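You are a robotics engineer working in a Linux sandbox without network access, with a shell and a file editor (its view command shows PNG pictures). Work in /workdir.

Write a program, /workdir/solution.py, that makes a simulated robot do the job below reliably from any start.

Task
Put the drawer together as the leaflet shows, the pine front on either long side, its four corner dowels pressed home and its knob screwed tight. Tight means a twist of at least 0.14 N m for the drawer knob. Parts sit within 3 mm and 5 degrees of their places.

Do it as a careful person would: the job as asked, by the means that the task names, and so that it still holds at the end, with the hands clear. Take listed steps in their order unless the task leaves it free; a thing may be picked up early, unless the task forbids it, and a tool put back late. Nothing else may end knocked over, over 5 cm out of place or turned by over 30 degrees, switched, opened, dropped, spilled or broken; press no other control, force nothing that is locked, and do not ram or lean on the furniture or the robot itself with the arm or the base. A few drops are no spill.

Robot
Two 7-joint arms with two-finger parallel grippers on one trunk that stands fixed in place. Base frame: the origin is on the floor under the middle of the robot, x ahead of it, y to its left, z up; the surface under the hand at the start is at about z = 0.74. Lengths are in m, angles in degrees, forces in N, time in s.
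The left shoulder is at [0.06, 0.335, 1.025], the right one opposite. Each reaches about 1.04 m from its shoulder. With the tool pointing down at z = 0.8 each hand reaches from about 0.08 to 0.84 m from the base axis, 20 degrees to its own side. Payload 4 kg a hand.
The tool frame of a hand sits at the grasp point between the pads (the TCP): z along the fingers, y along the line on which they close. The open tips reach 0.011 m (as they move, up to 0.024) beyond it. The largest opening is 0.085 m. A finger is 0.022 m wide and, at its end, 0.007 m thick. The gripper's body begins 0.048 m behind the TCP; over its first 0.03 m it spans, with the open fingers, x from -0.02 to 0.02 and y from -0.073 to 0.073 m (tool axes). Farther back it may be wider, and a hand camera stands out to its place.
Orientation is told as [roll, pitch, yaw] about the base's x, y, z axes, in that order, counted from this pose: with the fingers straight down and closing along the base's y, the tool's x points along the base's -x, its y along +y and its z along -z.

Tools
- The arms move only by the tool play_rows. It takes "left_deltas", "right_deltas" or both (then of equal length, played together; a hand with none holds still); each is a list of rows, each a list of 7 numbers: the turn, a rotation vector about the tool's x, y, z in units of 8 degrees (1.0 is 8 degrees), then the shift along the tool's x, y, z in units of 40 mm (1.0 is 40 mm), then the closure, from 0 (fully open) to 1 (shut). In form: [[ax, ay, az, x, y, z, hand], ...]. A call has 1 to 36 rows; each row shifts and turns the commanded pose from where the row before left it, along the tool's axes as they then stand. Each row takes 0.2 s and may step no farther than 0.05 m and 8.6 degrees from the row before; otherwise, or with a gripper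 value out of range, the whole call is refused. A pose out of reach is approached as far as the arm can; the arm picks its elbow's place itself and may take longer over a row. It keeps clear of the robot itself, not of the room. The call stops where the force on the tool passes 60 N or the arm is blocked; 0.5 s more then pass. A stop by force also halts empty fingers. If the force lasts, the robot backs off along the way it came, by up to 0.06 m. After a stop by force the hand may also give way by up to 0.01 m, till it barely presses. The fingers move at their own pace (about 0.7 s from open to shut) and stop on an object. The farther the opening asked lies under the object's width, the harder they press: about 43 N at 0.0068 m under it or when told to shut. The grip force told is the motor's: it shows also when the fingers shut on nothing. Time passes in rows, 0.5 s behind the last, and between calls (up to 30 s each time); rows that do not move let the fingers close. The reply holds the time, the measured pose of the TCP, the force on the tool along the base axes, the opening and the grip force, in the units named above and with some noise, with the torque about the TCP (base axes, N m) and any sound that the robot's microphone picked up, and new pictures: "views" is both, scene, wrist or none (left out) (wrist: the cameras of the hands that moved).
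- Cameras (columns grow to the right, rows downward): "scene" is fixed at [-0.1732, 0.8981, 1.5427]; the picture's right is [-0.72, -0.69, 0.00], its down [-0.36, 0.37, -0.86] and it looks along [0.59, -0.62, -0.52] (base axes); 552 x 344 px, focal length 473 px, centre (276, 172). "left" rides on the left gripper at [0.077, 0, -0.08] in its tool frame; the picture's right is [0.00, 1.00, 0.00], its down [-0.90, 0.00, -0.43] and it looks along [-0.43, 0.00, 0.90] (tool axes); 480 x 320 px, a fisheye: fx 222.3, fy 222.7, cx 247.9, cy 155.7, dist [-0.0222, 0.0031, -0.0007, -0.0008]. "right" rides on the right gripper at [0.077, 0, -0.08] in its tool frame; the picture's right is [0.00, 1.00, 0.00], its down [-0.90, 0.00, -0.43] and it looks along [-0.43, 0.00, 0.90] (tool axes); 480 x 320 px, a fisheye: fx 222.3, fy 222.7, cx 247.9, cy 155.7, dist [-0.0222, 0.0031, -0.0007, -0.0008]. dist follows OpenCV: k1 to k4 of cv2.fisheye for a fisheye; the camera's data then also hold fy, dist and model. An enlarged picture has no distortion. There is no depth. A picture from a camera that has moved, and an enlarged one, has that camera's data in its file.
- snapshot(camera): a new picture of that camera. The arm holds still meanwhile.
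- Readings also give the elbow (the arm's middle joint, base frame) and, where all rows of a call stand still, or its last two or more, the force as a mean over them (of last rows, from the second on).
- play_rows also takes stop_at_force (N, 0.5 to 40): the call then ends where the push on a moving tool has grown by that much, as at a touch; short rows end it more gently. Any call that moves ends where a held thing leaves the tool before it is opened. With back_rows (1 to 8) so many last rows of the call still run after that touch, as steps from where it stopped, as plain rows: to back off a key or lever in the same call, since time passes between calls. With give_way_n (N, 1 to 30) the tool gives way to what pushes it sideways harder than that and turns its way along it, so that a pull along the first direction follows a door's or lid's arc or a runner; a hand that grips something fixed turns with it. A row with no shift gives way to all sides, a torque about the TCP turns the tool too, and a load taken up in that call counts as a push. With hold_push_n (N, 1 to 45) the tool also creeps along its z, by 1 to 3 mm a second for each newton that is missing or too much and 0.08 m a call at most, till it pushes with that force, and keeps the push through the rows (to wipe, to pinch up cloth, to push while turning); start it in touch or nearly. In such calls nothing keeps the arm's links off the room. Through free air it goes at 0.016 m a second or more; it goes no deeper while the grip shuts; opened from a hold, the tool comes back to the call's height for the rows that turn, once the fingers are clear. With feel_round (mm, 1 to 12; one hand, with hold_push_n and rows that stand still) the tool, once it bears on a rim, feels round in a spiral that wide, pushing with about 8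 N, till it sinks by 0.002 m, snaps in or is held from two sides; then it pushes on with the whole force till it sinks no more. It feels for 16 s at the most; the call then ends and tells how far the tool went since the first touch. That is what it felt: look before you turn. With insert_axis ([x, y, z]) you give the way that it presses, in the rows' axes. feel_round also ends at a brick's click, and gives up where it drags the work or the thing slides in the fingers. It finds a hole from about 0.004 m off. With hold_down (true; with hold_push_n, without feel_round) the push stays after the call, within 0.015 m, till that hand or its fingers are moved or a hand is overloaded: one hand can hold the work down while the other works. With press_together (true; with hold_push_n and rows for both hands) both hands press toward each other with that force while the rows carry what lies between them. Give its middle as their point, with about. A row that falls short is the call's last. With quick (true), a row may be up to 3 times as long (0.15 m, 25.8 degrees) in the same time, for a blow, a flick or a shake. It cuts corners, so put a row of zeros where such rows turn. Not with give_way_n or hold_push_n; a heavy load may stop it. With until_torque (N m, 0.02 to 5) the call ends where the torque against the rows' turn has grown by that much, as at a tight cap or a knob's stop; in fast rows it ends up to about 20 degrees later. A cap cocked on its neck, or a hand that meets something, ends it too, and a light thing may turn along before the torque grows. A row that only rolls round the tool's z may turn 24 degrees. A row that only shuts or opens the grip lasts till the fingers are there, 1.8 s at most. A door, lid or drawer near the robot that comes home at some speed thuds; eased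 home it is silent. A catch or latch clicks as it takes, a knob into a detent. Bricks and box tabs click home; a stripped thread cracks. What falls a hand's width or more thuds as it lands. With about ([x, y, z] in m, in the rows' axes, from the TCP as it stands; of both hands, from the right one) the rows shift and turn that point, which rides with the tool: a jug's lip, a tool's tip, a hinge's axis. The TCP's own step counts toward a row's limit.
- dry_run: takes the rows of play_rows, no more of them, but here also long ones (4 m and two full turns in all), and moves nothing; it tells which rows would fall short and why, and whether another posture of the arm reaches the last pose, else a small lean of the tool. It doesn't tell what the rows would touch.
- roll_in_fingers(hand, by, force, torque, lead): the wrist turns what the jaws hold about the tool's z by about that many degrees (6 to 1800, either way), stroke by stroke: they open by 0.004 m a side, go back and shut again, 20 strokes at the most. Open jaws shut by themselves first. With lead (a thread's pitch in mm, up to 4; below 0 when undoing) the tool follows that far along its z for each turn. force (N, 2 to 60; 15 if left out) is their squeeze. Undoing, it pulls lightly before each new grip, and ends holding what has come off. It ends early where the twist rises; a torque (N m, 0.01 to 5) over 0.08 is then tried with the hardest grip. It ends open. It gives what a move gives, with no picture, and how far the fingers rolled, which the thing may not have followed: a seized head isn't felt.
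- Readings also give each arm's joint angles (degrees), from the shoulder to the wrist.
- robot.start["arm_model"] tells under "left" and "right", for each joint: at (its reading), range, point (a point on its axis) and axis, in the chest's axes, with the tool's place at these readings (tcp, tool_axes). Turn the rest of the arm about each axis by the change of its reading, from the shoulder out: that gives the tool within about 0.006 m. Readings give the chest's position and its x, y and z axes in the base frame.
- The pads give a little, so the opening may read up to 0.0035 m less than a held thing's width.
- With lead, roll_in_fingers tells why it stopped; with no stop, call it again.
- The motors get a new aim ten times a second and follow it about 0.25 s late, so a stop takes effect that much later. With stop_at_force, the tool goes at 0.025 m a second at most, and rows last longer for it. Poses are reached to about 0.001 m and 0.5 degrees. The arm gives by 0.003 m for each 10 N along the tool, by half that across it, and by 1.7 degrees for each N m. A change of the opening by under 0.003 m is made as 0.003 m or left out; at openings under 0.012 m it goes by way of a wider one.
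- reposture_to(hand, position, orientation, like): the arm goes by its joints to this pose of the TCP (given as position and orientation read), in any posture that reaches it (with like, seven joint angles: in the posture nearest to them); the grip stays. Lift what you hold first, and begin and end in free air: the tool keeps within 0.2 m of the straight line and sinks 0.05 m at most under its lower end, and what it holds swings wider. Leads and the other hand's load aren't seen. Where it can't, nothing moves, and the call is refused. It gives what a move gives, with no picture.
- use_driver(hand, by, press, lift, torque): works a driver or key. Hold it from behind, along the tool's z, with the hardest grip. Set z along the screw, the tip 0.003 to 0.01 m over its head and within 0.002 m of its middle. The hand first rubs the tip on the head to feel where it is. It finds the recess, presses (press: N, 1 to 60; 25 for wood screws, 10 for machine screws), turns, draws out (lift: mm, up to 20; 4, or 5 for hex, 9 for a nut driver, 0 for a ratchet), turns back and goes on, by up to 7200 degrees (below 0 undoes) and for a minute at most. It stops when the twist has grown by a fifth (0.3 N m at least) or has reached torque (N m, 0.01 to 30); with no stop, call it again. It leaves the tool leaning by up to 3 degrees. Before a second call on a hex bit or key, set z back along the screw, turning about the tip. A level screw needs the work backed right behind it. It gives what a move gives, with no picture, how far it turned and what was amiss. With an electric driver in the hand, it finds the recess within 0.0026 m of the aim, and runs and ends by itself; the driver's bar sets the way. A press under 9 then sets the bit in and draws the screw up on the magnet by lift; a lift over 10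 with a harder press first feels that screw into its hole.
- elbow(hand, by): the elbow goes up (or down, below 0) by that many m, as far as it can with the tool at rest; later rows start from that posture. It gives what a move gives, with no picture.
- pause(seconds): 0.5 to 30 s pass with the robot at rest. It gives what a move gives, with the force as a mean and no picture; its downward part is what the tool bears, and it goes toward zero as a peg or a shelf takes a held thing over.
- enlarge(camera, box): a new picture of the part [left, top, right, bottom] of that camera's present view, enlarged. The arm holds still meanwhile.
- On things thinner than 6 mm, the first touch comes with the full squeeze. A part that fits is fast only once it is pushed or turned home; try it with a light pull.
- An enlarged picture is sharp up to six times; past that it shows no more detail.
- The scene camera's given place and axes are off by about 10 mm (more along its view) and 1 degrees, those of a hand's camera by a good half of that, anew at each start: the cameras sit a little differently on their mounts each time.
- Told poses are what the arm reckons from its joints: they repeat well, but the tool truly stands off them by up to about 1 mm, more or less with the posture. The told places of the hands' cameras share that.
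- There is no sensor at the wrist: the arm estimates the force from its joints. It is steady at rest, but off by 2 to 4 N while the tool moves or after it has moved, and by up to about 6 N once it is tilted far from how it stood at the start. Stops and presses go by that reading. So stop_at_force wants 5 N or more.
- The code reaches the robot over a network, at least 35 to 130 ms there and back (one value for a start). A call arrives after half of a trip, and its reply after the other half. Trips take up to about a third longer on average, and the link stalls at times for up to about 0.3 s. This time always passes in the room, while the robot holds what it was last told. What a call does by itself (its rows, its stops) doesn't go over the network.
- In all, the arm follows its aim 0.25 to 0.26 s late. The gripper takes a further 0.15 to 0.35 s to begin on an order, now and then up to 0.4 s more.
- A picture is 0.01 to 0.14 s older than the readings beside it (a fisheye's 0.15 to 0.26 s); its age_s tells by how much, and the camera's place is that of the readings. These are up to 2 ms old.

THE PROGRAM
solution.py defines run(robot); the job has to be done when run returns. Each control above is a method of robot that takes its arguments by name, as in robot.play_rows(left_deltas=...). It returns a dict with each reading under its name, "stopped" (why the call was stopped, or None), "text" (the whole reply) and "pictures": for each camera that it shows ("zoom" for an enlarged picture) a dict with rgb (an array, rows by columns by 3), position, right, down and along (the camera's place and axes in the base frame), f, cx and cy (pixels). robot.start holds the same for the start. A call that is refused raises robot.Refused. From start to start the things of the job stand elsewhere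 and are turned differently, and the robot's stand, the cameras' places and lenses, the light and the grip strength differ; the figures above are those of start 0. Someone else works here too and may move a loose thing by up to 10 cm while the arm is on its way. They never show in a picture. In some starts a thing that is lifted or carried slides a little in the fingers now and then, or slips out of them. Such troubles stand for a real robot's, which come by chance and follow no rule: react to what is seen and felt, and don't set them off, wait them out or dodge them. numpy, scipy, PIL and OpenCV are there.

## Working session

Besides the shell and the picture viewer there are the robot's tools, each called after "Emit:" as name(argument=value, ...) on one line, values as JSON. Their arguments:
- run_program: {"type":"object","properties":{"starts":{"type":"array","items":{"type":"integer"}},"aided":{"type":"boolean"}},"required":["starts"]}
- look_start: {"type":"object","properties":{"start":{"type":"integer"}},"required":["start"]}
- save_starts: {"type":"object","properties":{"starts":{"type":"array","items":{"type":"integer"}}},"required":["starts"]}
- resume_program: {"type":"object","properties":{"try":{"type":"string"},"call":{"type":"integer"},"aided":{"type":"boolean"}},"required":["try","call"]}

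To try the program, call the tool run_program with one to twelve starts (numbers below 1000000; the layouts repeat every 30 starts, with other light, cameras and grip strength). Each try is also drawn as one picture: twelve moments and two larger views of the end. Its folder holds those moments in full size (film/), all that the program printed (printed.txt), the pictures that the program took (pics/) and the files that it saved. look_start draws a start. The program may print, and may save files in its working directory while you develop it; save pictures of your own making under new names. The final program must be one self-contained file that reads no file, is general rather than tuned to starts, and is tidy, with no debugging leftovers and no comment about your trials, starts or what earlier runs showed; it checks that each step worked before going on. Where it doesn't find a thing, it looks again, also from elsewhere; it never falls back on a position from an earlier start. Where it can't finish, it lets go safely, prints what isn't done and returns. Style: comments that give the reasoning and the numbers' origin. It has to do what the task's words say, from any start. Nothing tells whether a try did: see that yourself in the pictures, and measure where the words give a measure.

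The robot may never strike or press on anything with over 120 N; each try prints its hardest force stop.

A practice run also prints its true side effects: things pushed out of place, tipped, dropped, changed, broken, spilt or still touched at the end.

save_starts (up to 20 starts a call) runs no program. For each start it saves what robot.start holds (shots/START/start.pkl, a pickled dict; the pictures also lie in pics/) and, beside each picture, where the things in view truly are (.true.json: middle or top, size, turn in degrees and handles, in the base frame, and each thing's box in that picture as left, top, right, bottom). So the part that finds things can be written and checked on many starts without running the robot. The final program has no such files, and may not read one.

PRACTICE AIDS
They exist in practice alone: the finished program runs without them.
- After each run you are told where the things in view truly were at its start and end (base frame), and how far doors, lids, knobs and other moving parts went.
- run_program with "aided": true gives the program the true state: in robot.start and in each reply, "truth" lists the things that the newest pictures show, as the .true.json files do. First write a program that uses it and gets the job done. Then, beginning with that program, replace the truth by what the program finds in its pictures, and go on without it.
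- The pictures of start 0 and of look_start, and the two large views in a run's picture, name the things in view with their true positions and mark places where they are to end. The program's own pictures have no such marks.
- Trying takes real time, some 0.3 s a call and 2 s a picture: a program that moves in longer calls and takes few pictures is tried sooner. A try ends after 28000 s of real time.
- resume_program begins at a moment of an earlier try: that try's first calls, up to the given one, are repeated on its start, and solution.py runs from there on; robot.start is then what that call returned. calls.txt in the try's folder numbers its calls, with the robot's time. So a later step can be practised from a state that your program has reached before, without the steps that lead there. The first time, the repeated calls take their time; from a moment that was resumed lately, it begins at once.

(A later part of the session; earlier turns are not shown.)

Emit:
run_program(starts=[96,132])

```text
start 96: the program ran to its end; ended at 1395 s after 678 calls; force stops 0; side effects: none; picture: runs/046_start96/film.png
truly, at the start (base frame, m): drawer side middle [0.75, 0.325, 0.782], turned -90.0 degrees; drawer side middle [0.75, 0.277, 0.782], turned 90.0 degrees; drawer back middle [0.67, -0.23, 0.782], turned 0.0 degrees; pine drawer front middle [0.67, -0.3, 0.779], turned 0.0 degrees; long divider middle [0.67, -0.15, 0.78], turned 0.0 degrees; long divider middle [0.67, -0.188, 0.78], turned 0.0 degrees; short divider middle [0.585, 0.325, 0.78], turned -90.0 degrees; short divider middle [0.585, 0.287, 0.78], turned -90.0 degrees; short divider middle [0.585, 0.249, 0.78], turned -90.0 degrees; short divider middle [0.585, 0.211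, 0.78], turned -90.0 degrees; pencil trough middle [0.796, 0.04, 0.764], turned 93.0 degrees; drawer knob middle [0.545, 0.17, 0.767], turned -90.0 degrees; drawer bottom middle [0.615, 0.01, 0.764], turned -90.0 degrees; drawer board middle [0.67, 0.01, 0.756], turned -90.0 degrees
truly, at the end (base frame, m): drawer side middle [0.615, 0.119, 0.788], turned -90.0 degrees; drawer side middle [0.616, -0.099, 0.788], turned 90.0 degrees; drawer back middle [0.679, 0.011, 0.788], turned 90.0 degrees; pine drawer front middle [0.546, 0.01, 0.788], turned -90.0 degrees; long divider middle [0.645, 0.01, 0.786], turned 90.0 degrees; long divider middle [0.585, 0.01, 0.786], turned 90.0 degrees; short divider middle [0.615, 0.086, 0.786], turned -90.0 degrees; short divider middle [0.615, 0.036, 0.786], turned -90.0 degrees; short divider middle [0.616, -0.016, 0.786], turned -90.0 degrees; short divider middle [0.616, -0.066, 0.786], turned -90.0 degrees; pencil trough middle [0.615, 0.01, 0.801], turned 91.0 degrees; drawer knob middle [0.533, 0.01, 0.788], turned -85.0 degrees; walnut dowel middle [0.551, 0.119, 0.792], turned -131.0 degrees; walnut dowel middle [0.679, 0.119, 0.792], turned -117.0 degrees; walnut dowel middle [0.552, -0.099, 0.792], turned -167.0 degrees; walnut dowel middle [0.68, -0.099, 0.792], turned -101.0 degrees
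Trying again: the trough had to be moved for a better grip.
The drawer is assembled.

start 132: the program ran to its end; ended at 1291 s after 632 calls; force stops 0; side effects: none; picture: runs/046_start132/film.png
truly, at the start (base frame, m): drawer side middle [0.75, 0.275, 0.782], turned -90.0 degrees; drawer side middle [0.75, 0.227, 0.782], turned 90.0 degrees; drawer back middle [0.67, -0.28, 0.782], turned 0.0 degrees; pine drawer front middle [0.67, -0.35, 0.779], turned 0.0 degrees; long divider middle [0.67, -0.2, 0.78], turned 0.0 degrees; long divider middle [0.67, -0.238, 0.78], turned 0.0 degrees; short divider middle [0.585, 0.275, 0.78], turned -90.0 degrees; short divider middle [0.585, 0.237, 0.78], turned -90.0 degrees; short divider middle [0.585, 0.199, 0.78], turned -90.0 degrees; short divider middle [0.585, 0.161, 0.78], turned -90.0 degrees; pencil trough middle [0.765, -0.04, 0.764], turned -90.0 degrees; drawer knob middle [0.597, 0.109, 0.767], turned 169.0 degrees; walnut dowel middle [0.715, 0.172, 0.78], turned -90.0 degrees; walnut dowel middle [0.765, 0.172, 0.78], turned -90.0 degrees; walnut dowel middle [0.715, 0.134, 0.78], turned -90.0 degrees; walnut dowel middle [0.765, 0.134, 0.78], turned -90.0 degrees
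truly, at the end (base frame, m): drawer side middle [0.616, 0.07, 0.788], turned -90.0 degrees; drawer side middle [0.616, -0.148, 0.788], turned 90.0 degrees; drawer back middle [0.68, -0.039, 0.788], turned 90.0 degrees; pine drawer front middle [0.546, -0.039, 0.788], turned -90.0 degrees; long divider middle [0.646, -0.039, 0.786], turned 90.0 degrees; long divider middle [0.586, -0.04, 0.786], turned 90.0 degrees; short divider middle [0.616, 0.037, 0.786], turned -90.0 degrees; short divider middle [0.616, -0.013, 0.786], turned -90.0 degrees; short divider middle [0.616, -0.065, 0.786], turned -90.0 degrees; short divider middle [0.616, -0.115, 0.786], turned -90.0 degrees; pencil trough middle [0.616, -0.039, 0.801], turned -90.0 degrees; drawer knob middle [0.533, -0.039, 0.788], turned 90.0 degrees; walnut dowel middle [0.552, 0.07, 0.792], turned -85.0 degrees; walnut dowel middle [0.68, 0.07, 0.792], turned -102.0 degrees; walnut dowel middle [0.552, -0.148, 0.792], turned -124.0 degrees; walnut dowel middle [0.68, -0.148, 0.792], turned -82.0 degrees
The drawer is assembled.
```

```bash
cd /workdir && for s in 96 132; do echo == $s; grep -E "cal |VETO|register|RECOVER|UNWIND|REFUSED|twist|range|END|SHOVE" runs/046_start$s/log.txt | cut -c1-200 | head -40; done
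```

```text
== 96
[14 36s 19r]   UNWIND right [516.9  36.5 856.7] lean[-14.7 -42.3] b-19 [  71.   47.   17.   94. -129.  -42.   62.]
[34 92s 45r]   UNWIND left [599.  105.4 857.3] lean[-44.5  -7.1] b-81 [ -4.  47.  -8.  94. 123. -48. -57.]
[63 165s 82r] cal [615.6  10.3 763.9] x[100   0   0] z[  0   0 100] 0.09621289094808659 [-7.  3. -9. -3.  7. -2.  0.] [  5.  -4. -20.  -0.  37. -10.  -0.]
[131 304s 177r]   UNWIND right [572.9 -66.8 882.7] lean[ 52.2 -29.9] b60 [ -11.   45.  -22.  119. -116.   38.  170.]
[359 682s 541r]   UNWIND right [ 667.4 -152.   858. ] lean[ -0.8 -29.8] b-0 [  43.   43.   35.   97.  146.  -20. -174.]
[531 979s 898r] RECOVER trough Mishap('the trough had to be moved for a better grip')
[580 1078s 980r]   follow bottom [0.1 0.2 0.  0.  0.  0. ] [255.  52.  52.] VETO
[587 1085s 989r]   follow bottom [0.3 0.1 0.  0.  0.  0.1] [244.  55.  60.] VETO
[593 1103s 1034r] range -44 44 0.005625532797590038 [0.9 0.9 1.4] [0.3 1.  1.8]
[654 1326s 1458r] twist 0.53 [ 2.  -2.8 -1.3]
[657 1334s 1473r] twist 0.56 [ 3.4 -3.8 -3.6]
[664 1350s 1484r]   UNWIND left [499.3  19.7 906.7] lean[-10.3 -28.3] b-20 [  21.   28.  -28.  111. -118.  -28.  105.]
[678 1395s 1514r] END
== 132
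[28 70s 36r]   UNWIND left [597.7  67.2 857. ] lean[-44.8  -4.6] b-84 [-16.  54. -38.  90. 154. -35. -80.]
[56 143s 72r] cal [616.2 -39.9 763.6] x[100   0   0] z[  0   0 100] 0.06502603709703629 [-4.  4.  7.  3. -7. -1. -0.] [ 3. -1. -1.  4. 10. -6. -0.]
[301 581s 470r]   follow bottom [-0.1  1.2 -0.  -0.   0.   0.3] [74. 48. 60.] VETO
[540 983s 939r] range -36 44 0.005464266521081229 [-0.4  1.4  0.3] [-1.1  1.3  0.6]
[605 1208s 1329r] twist 0.21 [ 1.9 -2.3  0.5]
[608 1216s 1344r] twist 0.3 [ 1.8 -2.1 -0.6]
[611 1224s 1359r] twist 0.16 [ 1.2 -2.7  0.3]
[617 1235s 1368r]   register [ 0.8 -1.1 -0.1 -0.   0.4 -0.1] [ 1.6 -0.2 -0.6  0.2  0.2  0.1]
[618 1240s 1371r]   UNWIND left [499.6 -30.8 905.5] lean[-10.3 -28.1] b-20 [  20.   35.  -39.  105. -112.  -38.   98.]
[632 1291s 1404r] END
```

View /workdir/runs/046_start96/film.png

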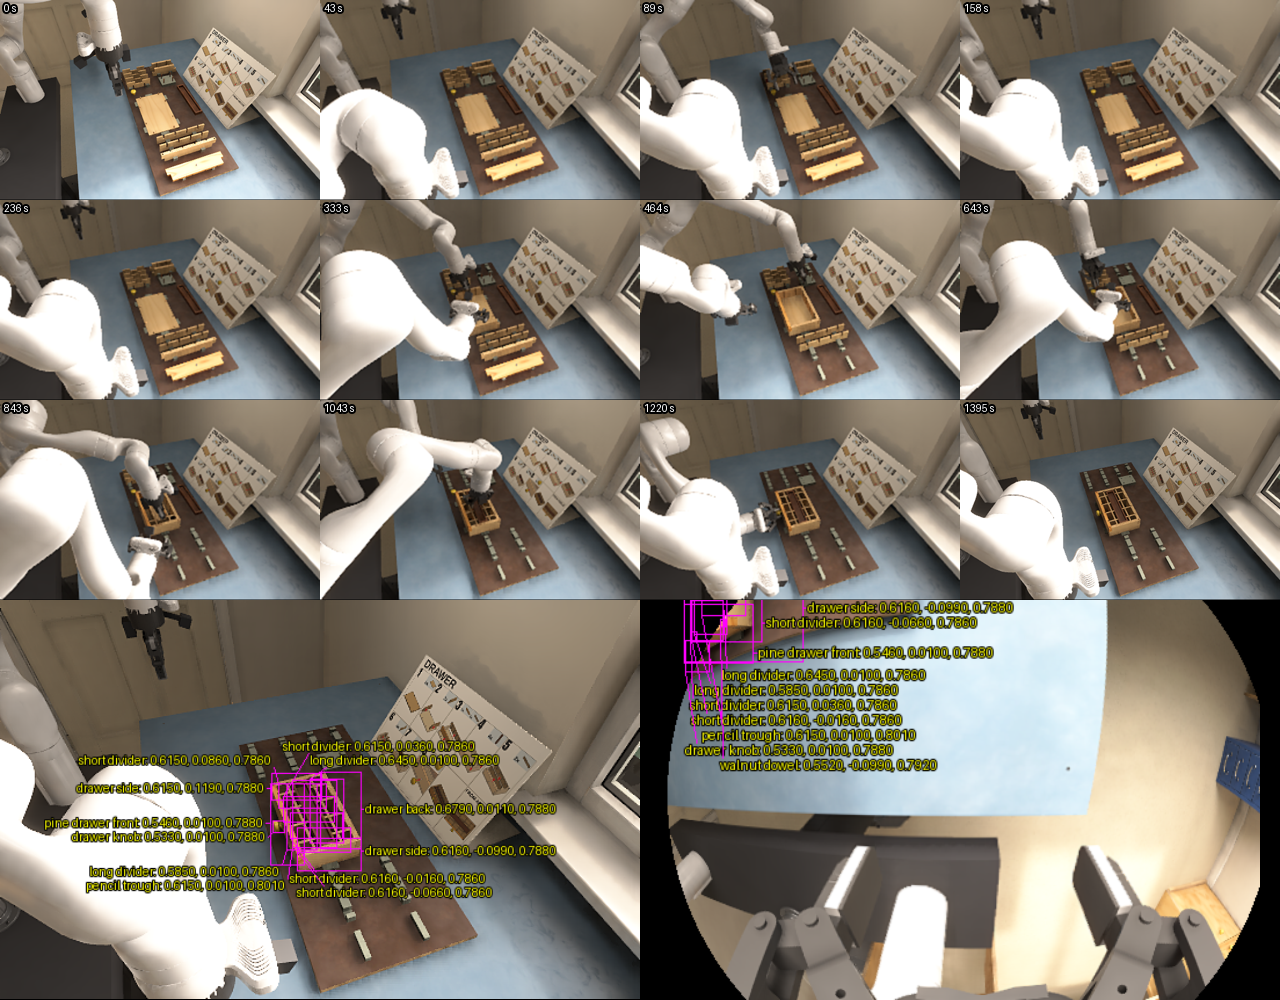

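```bash
cd /workdir && grep -E "sweep|twist|inspect" runs/046_start132/log.txt | tail -22 | cut -c1-120; echo; grep -l crack runs/*/log.txt runs/*/printed.txt 2>/dev/null | head; for f in runs/0[34]*/log.txt; do t=$(grep -E "\] twist" $f | awk '{print $5}' | tr '\n' ' '); [ -n "$t" ] && echo "$f $t"; done | cut -c6-160
```

```text
[593 1167s 1249r]    sweep 2000 33 [ 1.5 -2.1  1.3] 0.0
[594 1170s 1259r]    sweep 2080 23.5 [-0.7  1.4  3.5] 20.5
[595 1174s 1264r]    sweep 2080 33 [ 0.2 -0.6  2.5] 0.1
[596 1178s 1273r]    sweep 2160 23.5 [1.1 1.7 2.3] 16.5
[597 1182s 1276r]    sweep 2160 33 [ 0.2 -0.8  1.9] 0.0
[598 1186s 1286r]    sweep 2240 23.5 [1.1 0.6 3.1] 16.9
[599 1189s 1289r]    sweep 2240 33 [ 0.3 -0.5  2. ] 0.2
[600 1193s 1299r]    sweep 2320 23.5 [0.5 0.6 2.7] 20.3
[601 1196s 1302r]    sweep 2320 33 [ 1.4 -1.1  1.8] 0.0
[602 1200s 1312r]    sweep 2400 23.5 [0.4 0.5 3.2] 20.6
[603 1203s 1315r]    sweep 2400 33 [ 1.5 -0.8  2.1] 0.0
[604 1207s 1326r]    sweep 2480 20 [1.  0.3 2.6] 26.0
[605 1208s 1329r] twist 0.21 [ 1.9 -2.3  0.5]
[606 1211s 1331r]    sweep 2480 33 [ 0.1 -0.7  2. ] 0.1
[607 1214s 1341r]    sweep 2480 20 [0.3 0.4 3.2] 25.8
[608 1216s 1344r] twist 0.3 [ 1.8 -2.1 -0.6]
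[609 1219s 1346r]    sweep 2480 33 [ 0.9 -0.6  1.2] 0.1
[610 1222s 1357r]    sweep 2480 20 [0.9 1.2 2.5] 26.4
[611 1224s 1359r] twist 0.16 [ 1.2 -2.7  0.3]
[612 1227s 1361r]    sweep 2480 33 [ 0.1 -1.9  1.4] 0.1
[613 1228s 1362r]    sweep 2480 33 [ 1.2 -0.8  1.7] 0.0
[617 1235s 1368r]   inspect 0.3 [-0.2  0.2  0.3 -0.   0.4 -0.2] [56.06, 0.73] d053_inspect

034_start1/log.txt [0.0, 
037_start1/log.txt 0.33 0.41 
038_start13/log.txt 0.35 0.14 0.33 
041_start32/log.txt 0.08 0.19 0.25 0.24 
041_start45/log.txt 0.19 0.14 0.17 0.22 0.36 
041_start55/log.txt 0.04 0.2 0.21 0.42 
043_start66/log.txt 0.04 0.39 0.39 
044_start103/log.txt 0.14 0.43 0.23 
044_start117/log.txt 0.29 0.28 -0.01 0.54 
044_start92/log.txt 0.39 0.35 
046_start132/log.txt 0.21 0.3 0.16 
046_start96/log.txt 0.53 0.56 
```

```bash
cd /workdir && cat src/c_shapes.py src/d_vision.py
```

```text
# ---------------------------------------------------------------- shapes (given in mm, kept in m)

def box(size, x=0.0, y=0.0, z=0.0):
    return np.array([x, y, z]) + np.outer([-0.5, 0.5], size)


def span(x, y, z):
    return np.sort(np.transpose([x, y, z]), axis=0).astype(float)


def inside(boxes, points, margin=0.0):
    points = np.asarray(points)[..., None, :]
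    return ((points > boxes[:, 0] - margin) & (points < boxes[:, 1] + margin)).all(-1).any(-1)


def skin(boxes, spacing):
    """Points on the faces of the boxes."""
    points = [np.zeros((0, 3))]
    for low, high in boxes:
        ticks = [np.linspace(a, b, int(np.ceil((b - a) / spacing)) + 1) for a, b in zip(low, high)]
        grid = np.stack(np.meshgrid(*ticks), -1).reshape(-1, 3)
        points.append(grid[((grid == low) | (grid == high)).any(1)])
    return np.vstack(points)


def circle(radius, z, count):
    angles = np.linspace(0, 2 * np.pi, count + 1)
    return np.c_[radius * np.cos(angles), radius * np.sin(angles), np.full(count + 1, z)]


class Blocks:
    """Boxes less cuts. `holes` are (x, y, z, diameter) of bores' mouths, `pegs` only hide things."""

    def __init__(self, stuff, blocks, cuts=(), holes=(), pegs=(), turns=(0,)):
        self.stuff, self.twins = stuff, [turn("z", angle) for angle in turns]
        blocks, cuts, self.pegs = (np.reshape(b, (-1, 2, 3)) * MM for b in (blocks, cuts, pegs))
        self.bounds = np.array([blocks.min((0, 1)), blocks.max((0, 1))])
        planes = [np.unique(np.round(np.r_[blocks, cuts][..., a], 6)) for a in range(3)]
        cells = np.stack(np.meshgrid(*[(p[1:] + p[:-1]) / 2 for p in planes], indexing="ij"), -1)
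        solid = inside(blocks, cells) & ~inside(cuts, cells)
        self.boxes = self.merged(solid.copy(), planes) if len(cuts) else blocks
        self.lines, self.corners = self.outer_edges(solid, planes)
        self.pieces = np.vstack([self.cut_up(*line) for line in self.lines])
        for x, y, z, diameter in holes:
            rim = (circle(diameter / 2, z, 10) + [x, y, 0]) * MM
            self.pieces = np.r_[self.pieces, np.stack([rim[:-1], rim[1:]], 1)]
        self.marks = np.arange(len(self.pieces)) >= len(self.pieces) - 10 * len(holes)

    @cached_property
    def points(self):
        return skin(self.boxes, 2 * MM)

    @cached_property
    def surface(self):
        return np.r_[self.points, skin(self.pegs, 2 * MM)]

    @staticmethod
    def merged(solid, planes):
        boxes = []
        while solid.any():
            low = np.argwhere(solid)[0]
            high = low + 1
            for step in np.eye(3, dtype=int):
                while (high + step <= solid.shape).all() and solid[tuple(map(slice, low, high + step))].all():
                    high = high + step
            solid[tuple(map(slice, low, high))] = False
            boxes.append([[p[i] for p, i in zip(planes, end)] for end in (low, high)])
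        return np.array(boxes)

    @staticmethod
    def outer_edges(solid, planes):
        """Grid lines with just one solid cell round them, and the normals of their two faces."""
        lines, corners = [], []
        for a in range(3):
            order = [a, (a + 1) % 3, (a + 2) % 3]
            cells = np.pad(solid.transpose(order), 1).astype(int)
            quarters = {(i, j): cells[:, i:cells.shape[1] - 1 + i, j:cells.shape[2] - 1 + j] for i in (0, 1) for j in (0, 1)}
            for (i, j), quarter in quarters.items():
                steps = np.diff(quarter * (sum(quarters.values()) == 1), axis=0).transpose(1, 2, 0)
                for first, last in zip(np.argwhere(steps > 0), np.argwhere(steps < 0)):
                    lines.append([[planes[k][np.roll(end, 1)[order.index(k)]] for k in range(3)] for end in (first, last)])
                    corners.append([np.eye(3)[order[1]] * (1 - 2 * i), np.eye(3)[order[2]] * (1 - 2 * j)])
        return np.array(lines), np.array(corners)

    @staticmethod
    def cut_up(a, b):
        """Pieces of up to 8 mm: long enough to average the chipboard's speckle out."""
        ends = np.linspace(a, b, int(np.ceil(norm(b - a) / (8 * MM))) + 1)
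        return np.stack([ends[:-1], ends[1:]], 1)

    def outline(self, eye):
        return self.pieces, self.marks


class Turned:
    """A body of revolution about z, from (z, radius) pairs."""

    def __init__(self, stuff, profile, reversible=False):
        self.stuff = stuff
        self.twins = [turn("z", angle) @ turn("x", flip) for angle in range(0, 360, 15) for flip in (0, 180)[:1 + reversible]]
        z, radius = np.transpose(profile) * MM
        levels = np.unique(np.r_[z, np.arange(z[0], z[-1], MM)].round(6))
        self.points = self.surface = np.vstack([circle(np.interp(level, z, radius), level, 36) for level in levels])
        self.bounds = np.array([self.points.min(0), self.points.max(0)])
        self.pegs, self.boxes = self.bounds[None], np.zeros((0, 2, 3))
        self.profile = z, radius

    def outline(self, eye):
        """The silhouette from `eye`: rims and grazing lines, less those whose line of sight passes through the body."""
        z, radius = self.profile
        rims = [circle(r, level, 8 + int(r / MM)) for level, r in zip(z, radius)]
        pieces = [np.stack([rim[:-1], rim[1:]], 1) for rim in rims]
        ends = [np.c_[rim[:-1, :2] + rim[1:, :2]] for rim in rims]
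        for rim, middle, r in zip(pieces, ends, radius):     # tangents instead of chords
            rim[..., :2] *= (2 * r / norm(middle, axis=1))[:, None, None]
        for k in range(len(z) - 1):
            slope = (radius[k + 1] - radius[k]) / (z[k + 1] - z[k])
            cosine = (radius[k] + slope * (eye[2] - z[k])) / (norm(eye[:2]) + 1e-9)
            if abs(cosine) < 1 and z[k + 1] - z[k] > 2 * MM:
                for angle in np.arctan2(eye[1], eye[0]) + np.array([-1, 1]) * np.arccos(cosine):
                    pieces.append(Blocks.cut_up(*[np.array([radius[j] * np.cos(angle), radius[j] * np.sin(angle), z[j]]) for j in (k, k + 1)]))
        pieces = np.vstack(pieces)
        middles = pieces.mean(1)
        rays = middles[:, None] + unit(middles - eye)[:, None] * np.arange(-45, 45, 0.3)[:, None] * MM
        free = (norm(rays[..., :2], axis=2) > np.interp(rays[..., 2], z, radius, 0, 0) - 0.1 * MM).all(1)
        return pieces[free], np.zeros(free.sum(), bool)


# The kit, as measured in enlarged pictures. Panels: x along them, y through them (grooves at +y), z up.
def grooves(places):
    return [box([6.7, 4, 48], x, 4) for x in places]


def long_wall(stuff, pegs=()):
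    return Blocks(stuff, box([230, 12, 48]), grooves([-76, -26, 26, 76]) + [box([12.3, 12, 24], s * 108.85, 0, -12) for s in (-1, 1)],
                  [(s * 109, 0, 24, 6.3) for s in (-1, 1)], pegs)


SIDE = Blocks("wood", box([140, 12, 48]), grooves([-30, 30]) + [box([12.3, 12, 24], s * 63.85, 0, 12) for s in (-1, 1)],
              [(s * 64, 0, 0, 6.4) for s in (-1, 1)])
BACK = long_wall("wood")
FRONT = long_wall("pine", box([5, 11, 5], y=-11.5))
LONG = Blocks("wood", box([213, 6, 44]), [box([6.7, 6, 22.5], x, 0, 10.75) for x in (-76, -26, 26, 76)], turns=(0, 180))
SHORT = Blocks("wood", box([123, 6, 44]), [box([37.9, 6, 16], z=14)] + [box([6.7, 6, 22.5], x, 0, -10.75) for x in (-30, 30)],
               turns=(0, 180))
TROUGH = Blocks("walnut", box([203, 37, 18]), box([190, 27, 14], z=2), turns=(0, 180))
DOWEL = Turned("walnut", [(-21.5, 1.8), (-20, 3), (20, 3), (21.5, 1.8)], reversible=True)
KNOB = Turned("yellow", [(-12, 8.3), (-6.8, 6.9), (-3, 6.9), (1.2, 12.7), (5.5, 13), (9.1, 12.6), (12, 7.1)])

# The drawer's frame has its origin on top of the bottom's middle, x away from the robot.
SIGNS = [(1, 1), (-1, 1), (-1, -1), (1, -1)]
BOTTOM = Blocks("wood", box([140, 230, 9], z=-4.5),
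                pegs=[box([6, 6, 10], sx * x, sy * y, 5) for x, y in ((64, 51), (47, 109)) for sx, sy in SIGNS])

# The board's frame is the drawer's when the bottom lies in the middle of its stops.
BOARD = Blocks("board", span([-105, 215], [-364, 364], [-24, -9]))
RACKS = Blocks("rack", [box([12, 30, 6], sx * 77, sy * 81, -6) for sx, sy in SIGNS] + [box([36, 14, 6], 0, s * 122.5, -6) for s in (-1, 1)]
               + [span([x - 9, x + 9], y, [-9, 9]) for x, y in ((-5, (-258, -144)), (115, (-258, -144)), (100, (249, 333)),
                                                                 (170, (249, 333)), (-75, (185, 331)), (15, (185, 331)))]
               + [span([x - 6, x + 6], [-338, -282], [-9, 3]) for x in (-5, 115)] + [span([86, 164], [160, 226], [-9, 9])],
               [span([-20, 130], [y - t, y + t], [-6, 9]) for y, t in ((-240, 6.7), (-198, 3.7), (-160, 3.7))]
               + [span([85, 185], [y - 6.7, y + 6.7], [-6, 9]) for y in (267, 315)]
               + [span([-90, 30], [y - 3.7, y + 3.7], [-6, 9]) for y in (201, 239, 277, 315)])


def place(x, y, z, yaw=0):
    return shift(x * MM, y * MM, z * MM) @ turn("z", yaw)


class Thing:
    def __init__(self, name, shape, pose):
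        self.name, self.shape, self.pose = name, shape, pose

    def at(self, pose):
        return Thing(self.name, self.shape, pose)

    @property
    def middle(self):
        return self.pose[:3, 3]


# ---------------------------------------------------------------- pictures and edge fitting

class View:
    """A picture of a hand's camera, the camera's true pose, and the hands that it may show."""

    def __init__(self, picture, hand, hands):
        self.picture, self.name, self.told, self.levers = picture, hand.name, hand.told, hand.levers
        self.image = picture["rgb"].astype(np.float32)
        self.hands = [Thing(h.name, hull_at(h.width), h.pose) for h in hands]
        # The place is reckoned from the tool's reading, since that is what the moves go by.
        u, _, v = np.linalg.svd(np.c_[picture["right"], picture["down"], picture["along"]])
        self.lens = CAMERA.copy()       # the camera's nominal pose on the hand; an enlarged picture has axes of its own
        self.lens[:3, :3] = self.told[:3, :3].T @ u @ v
        self.camera = hand.pose @ hand.mount @ self.lens

    def through(self, camera):
        view = copy(self)
        view.camera = camera
        return view

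    @property
    def eye(self):
        return self.camera[:3, 3]

    def project(self, points):
        local, lens = (np.asarray(points) - self.eye) @ self.camera[:3, :3], self.picture
        if lens.get("model") == "fisheye":
            radius = norm(local[..., :2], axis=-1, keepdims=True) + 1e-12
            angle = np.arctan2(radius, local[..., 2:])
            flat = local[..., :2] / radius * angle * np.polyval([*lens["dist"][::-1], 1], angle ** 2)
        else:
            flat = local[..., :2] / np.maximum(local[..., 2:], 1e-3)
        return flat * [lens["f"], lens.get("fy", lens["f"])] + [lens["cx"], lens["cy"]]

    def shows(self, pixels, margin=3):
        within = ((pixels > margin) & (pixels < np.array(self.image.shape[1::-1]) - margin)).all(-1)
        if self.picture.get("model") == "fisheye":       # the lens's circle ends about a radian from its axis
            within &= norm(pixels - [self.picture["cx"], self.picture["cy"]], axis=-1) < 0.95 * self.picture["f"]
        return within

    def sample(self, pixels):
        grid = (pixels.reshape(len(pixels), -1, 2) - 0.5).astype(np.float32)
        return cv2.remap(self.image, grid, None, cv2.INTER_LINEAR, borderMode=cv2.BORDER_REPLICATE).reshape(*pixels.shape[:-1], 3)


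def cast(things, eye, rays):
    """What unit rays meet first: distance, index of the thing (-1: none), face normal (0: a peg)."""
    depth, who, facing = np.full(len(rays), np.inf), np.full(len(rays), -1), np.zeros((len(rays), 3))
    for index, thing in enumerate(things):
        boxes = np.r_[thing.shape.boxes, thing.shape.pegs] - carry(inv(thing.pose), eye)
        slopes = 1 / (rays @ thing.pose[:3, :3] + 1e-12)
        a, b = boxes.min((0, 1)) * slopes, boxes.max((0, 1)) * slopes
        live = np.flatnonzero(np.maximum(np.minimum(a, b).max(1), 0) < np.minimum(np.maximum(a, b).min(1), depth))
        if not len(live):
            continue
        a, b = boxes[:, 0] * slopes[live, None], boxes[:, 1] * slopes[live, None]
        entry = np.minimum(a, b)
        near = entry.max(2)
        near[(near > np.maximum(a, b).min(2)) | (near < 0)] = np.inf
        first = near.argmin(1)
        rows = np.flatnonzero(near.min(1) < depth[live])
        hit, first = live[rows], first[rows]
        depth[hit], who[hit] = near[rows, first], index
        facing[hit] = thing.pose[:3, :3].T[entry[rows, first].argmax(1)] * (first < len(thing.shape.boxes))[:, None]
    return depth, who, facing


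class Edges:
    """The edges of `things` that a view should show, and the steps of colour found across each."""

    def __init__(self, view, things, others):
        self.view = view
        outlines = [thing.shape.outline(carry(inv(thing.pose), view.eye)) for thing in things]
        ends = np.vstack([carry(thing.pose, pieces) for thing, (pieces, _) in zip(things, outlines)])
        marks = np.concatenate([marks for _, marks in outlines])
        owner = np.repeat(np.arange(len(things)), [len(pieces) for pieces, _ in outlines])
        pixels = view.project(ends)
        keep = view.shows(pixels).all(1) & (norm(pixels[:, 1] - pixels[:, 0], axis=1) > 1.5)
        ends, marks, owner, pixels = ends[keep], marks[keep], owner[keep], pixels[keep]
        points, along = ends.mean(1), pixels[:, 1] - pixels[:, 0]
        middle, across = view.project(points), unit(along[:, ::-1] * [-1, 1])
        # pixels across the edge for each metre that the point moves
        gain = np.stack([((view.project(points + step) - middle) * across).sum(1) for step in np.eye(3) * 1e-5], 1) * 1e5

        # What lies a pixel to either side tells whether the edge is in sight and how strong it should be.
        round_ones = np.array([isinstance(thing.shape, Turned) for thing in things])
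        scene = [thing for thing, is_round in zip(things, round_ones) if not is_round] + list(others) + view.hands
        aside = gain / (gain ** 2).sum(1, keepdims=True)
        depth, who, facing = cast(scene, view.eye, unit(np.r_[points - aside, points + aside] - view.eye))
        depth, who, facing = depth.reshape(2, -1), who.reshape(2, -1), facing.reshape(2, -1, 3)
        stuff = np.array([thing.shape.stuff for thing in scene] + ["table"])[who]
        distance = norm(points - view.eye, axis=1)
        behind = depth - distance
        slack = 0.3 * MM + 3 * norm(aside, axis=1)
        own = who == (np.cumsum(~round_ones) - 1)[owner]
        flush = (stuff[0] == stuff[1]) & ((facing[0] * facing[1]).sum(1) ** 2 > 0.97)
        weight = np.where(stuff[0] != stuff[1], 1.0, np.where(flush, np.where(abs(np.subtract(*np.minimum(behind, 1))) > 4 * slack, 0.25, 0.001), 0.6))
        weight = np.where(marks, 1.0, weight) * (own & (abs(behind) < 4 * slack)).any(0) * ((behind > -slack) | own & (behind > -4 * slack)).all(0) * (behind > -slack).any(0)
        weight = np.where(round_ones[owner], 1.0 * (behind > -slack).all(0), weight)
        weight *= ~((who >= 0) & ~facing.any(2)).any(0) | round_ones[owner] & (behind > 0).all(0)
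        weight *= np.minimum(norm(ends[:, 1] - ends[:, 0], axis=1) / (6 * MM), 1) ** 0.5 * np.minimum(norm(along, axis=1) / 6, 1)
        keep = weight > 0
        self.points, self.gain, self.weight, self.owner = points[keep], gain[keep], weight[keep], owner[keep]
        self.middle, self.along, self.across = middle[keep], along[keep], across[keep]
        self.stuff, self.own = stuff[:, keep], own[:, keep]

    def lever(self, frame):
        """Pixels across each edge for a shift (m) along and a turn (degrees) about the axes of `frame`."""
        moment = np.radians(np.cross(self.points - frame[:3, 3], self.gain))
        return np.c_[self.gain @ frame[:3, :3], moment @ frame[:3, :3]]

    def measure(self, reach, count=4):
        """Offsets (pixels) and strengths (0 to 1) of the clearest steps within `reach` of each edge."""
        if not len(reach):
            return np.zeros((2, 0, count))
        offsets = np.arange(-np.ceil(reach.max()) - 3, np.ceil(reach.max()) + 4)
        lengthwise = np.linspace(-0.4, 0.4, 9)[:, None, None] * self.along[:, None, None]
        profile = self.view.sample(self.middle[:, None, None] + lengthwise + offsets[:, None] * self.across[:, None, None]).mean(1)
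        slope = norm(gaussian_filter1d(profile, 1.0, axis=1, order=1, mode="nearest"), axis=2)
        contrast = slope / (norm(gaussian_filter1d(profile, 2.0, axis=1, mode="nearest"), axis=2) + 40)
        before, at, after = slope[:, :-2], slope[:, 1:-1], slope[:, 2:]
        where = offsets[1:-1] + 0.5 * (before - after) / np.minimum(before - 2 * at + after, -1e-6)
        strength = contrast[:, 1:-1] ** 2 / (contrast[:, 1:-1] ** 2 + 0.03 ** 2)
        strength *= (at >= before) & (at > after) & (abs(where) < reach[:, None])
        best = np.argsort(-strength, axis=1)[:, :count]
        return np.stack([np.take_along_axis(np.clip(where, -99, 99), best, 1), np.take_along_axis(strength, best, 1)])

    def shown(self):
        """For each edge, from 0 to 1: how clearly the picture has a step there, within a pixel or 0.25 mm."""
        tolerance = np.maximum(1.0, 0.25 * MM * norm(self.gain, axis=1))
        return agreement(0 * tolerance, *self.measure(3 * tolerance), tolerance)[0]


def moved(frame, vector):
    return frame @ motion(vector) @ inv(frame)


def agreement(shifts, offsets, strengths, tolerance):
    """For edges moved by `shifts` pixels: how well the best step of each agrees, and where it lies."""
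    fits = strengths * np.exp(-0.5 * ((offsets - shifts[..., None]) / tolerance[..., None]) ** 2)
    best = fits.argmax(-1)
    return np.take_along_axis(fits, best[..., None], -1)[..., 0], offsets[np.arange(len(offsets)), best]


def solve(lever, weight, offsets, strengths, prior, starts):
    """The motion (in standard deviations, expected at `prior`) that lays the edges on the steps.
    Parallel edges lie close, so it starts from many guesses, each with a tolerance that shrinks."""
    guesses = np.random.default_rng(0).normal(size=(starts, lever.shape[1]))
    guesses[0] = 0
    wide = np.maximum(0.3 * norm(lever, axis=1), 1.0) if starts > 1 else np.ones(len(lever))
    squares = (lever[:, :, None] * lever[:, None]).reshape(len(lever), -1)
    for share in (1, 1, 0.7, 0.7, 0.4, 0.4, 0.2, 0, 0, 0):
        tolerance = wide ** share * 0.8
        fits, targets = agreement(guesses @ lever.T, offsets, strengths, tolerance)
        trust = weight * fits / tolerance ** 2
        normal = (trust @ squares).reshape(len(guesses), *[lever.shape[1]] * 2) + np.eye(lever.shape[1])
        scores = fits @ weight - 0.5 * ((guesses - prior) ** 2).sum(1)
        guesses = np.linalg.solve(normal, ((trust * targets) @ lever + prior)[..., None])[..., 0]
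    return guesses[scores.argmax()]


def fit(things, others, views, frame, doubt, starts=40):
    """The rigid motion that lays `things` on the views. `doubt`: the standard deviations of its
    shift (mm) along and its turn (degrees) about the axes of `frame`."""
    doubt = np.asarray(doubt, float) * [MM, MM, MM, 1, 1, 1]
    total = np.zeros(6)
    for breadth, tries in ((1.0, starts), (0.3, starts // 4 + 1), (0.0, 1)):
        edges = [Edges(view, [thing.at(moved(frame, total * doubt) @ thing.pose) for thing in things], others) for view in views]
        levers = [e.lever(moved(frame, total * doubt) @ frame) * doubt for e in edges]
        if sum(map(len, levers)) < 6:
            break
        steps = np.concatenate([e.measure(np.clip(2.5 * breadth * norm(lever, axis=1), 3, 50)) for e, lever in zip(edges, levers)], 1)
        total += solve(np.vstack(levers), np.concatenate([e.weight for e in edges]), *steps, -total, tries)
    return moved(frame, total * doubt)


def evidence(things, others, views):
    """The weight of the edges that should show, and the share of it that does."""
    edges = [Edges(view, things, others) for view in views]
    expected = sum(e.weight.sum() for e in edges)
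    return expected, sum(e.shown() @ e.weight for e in edges) / (expected + 1e-9)
```

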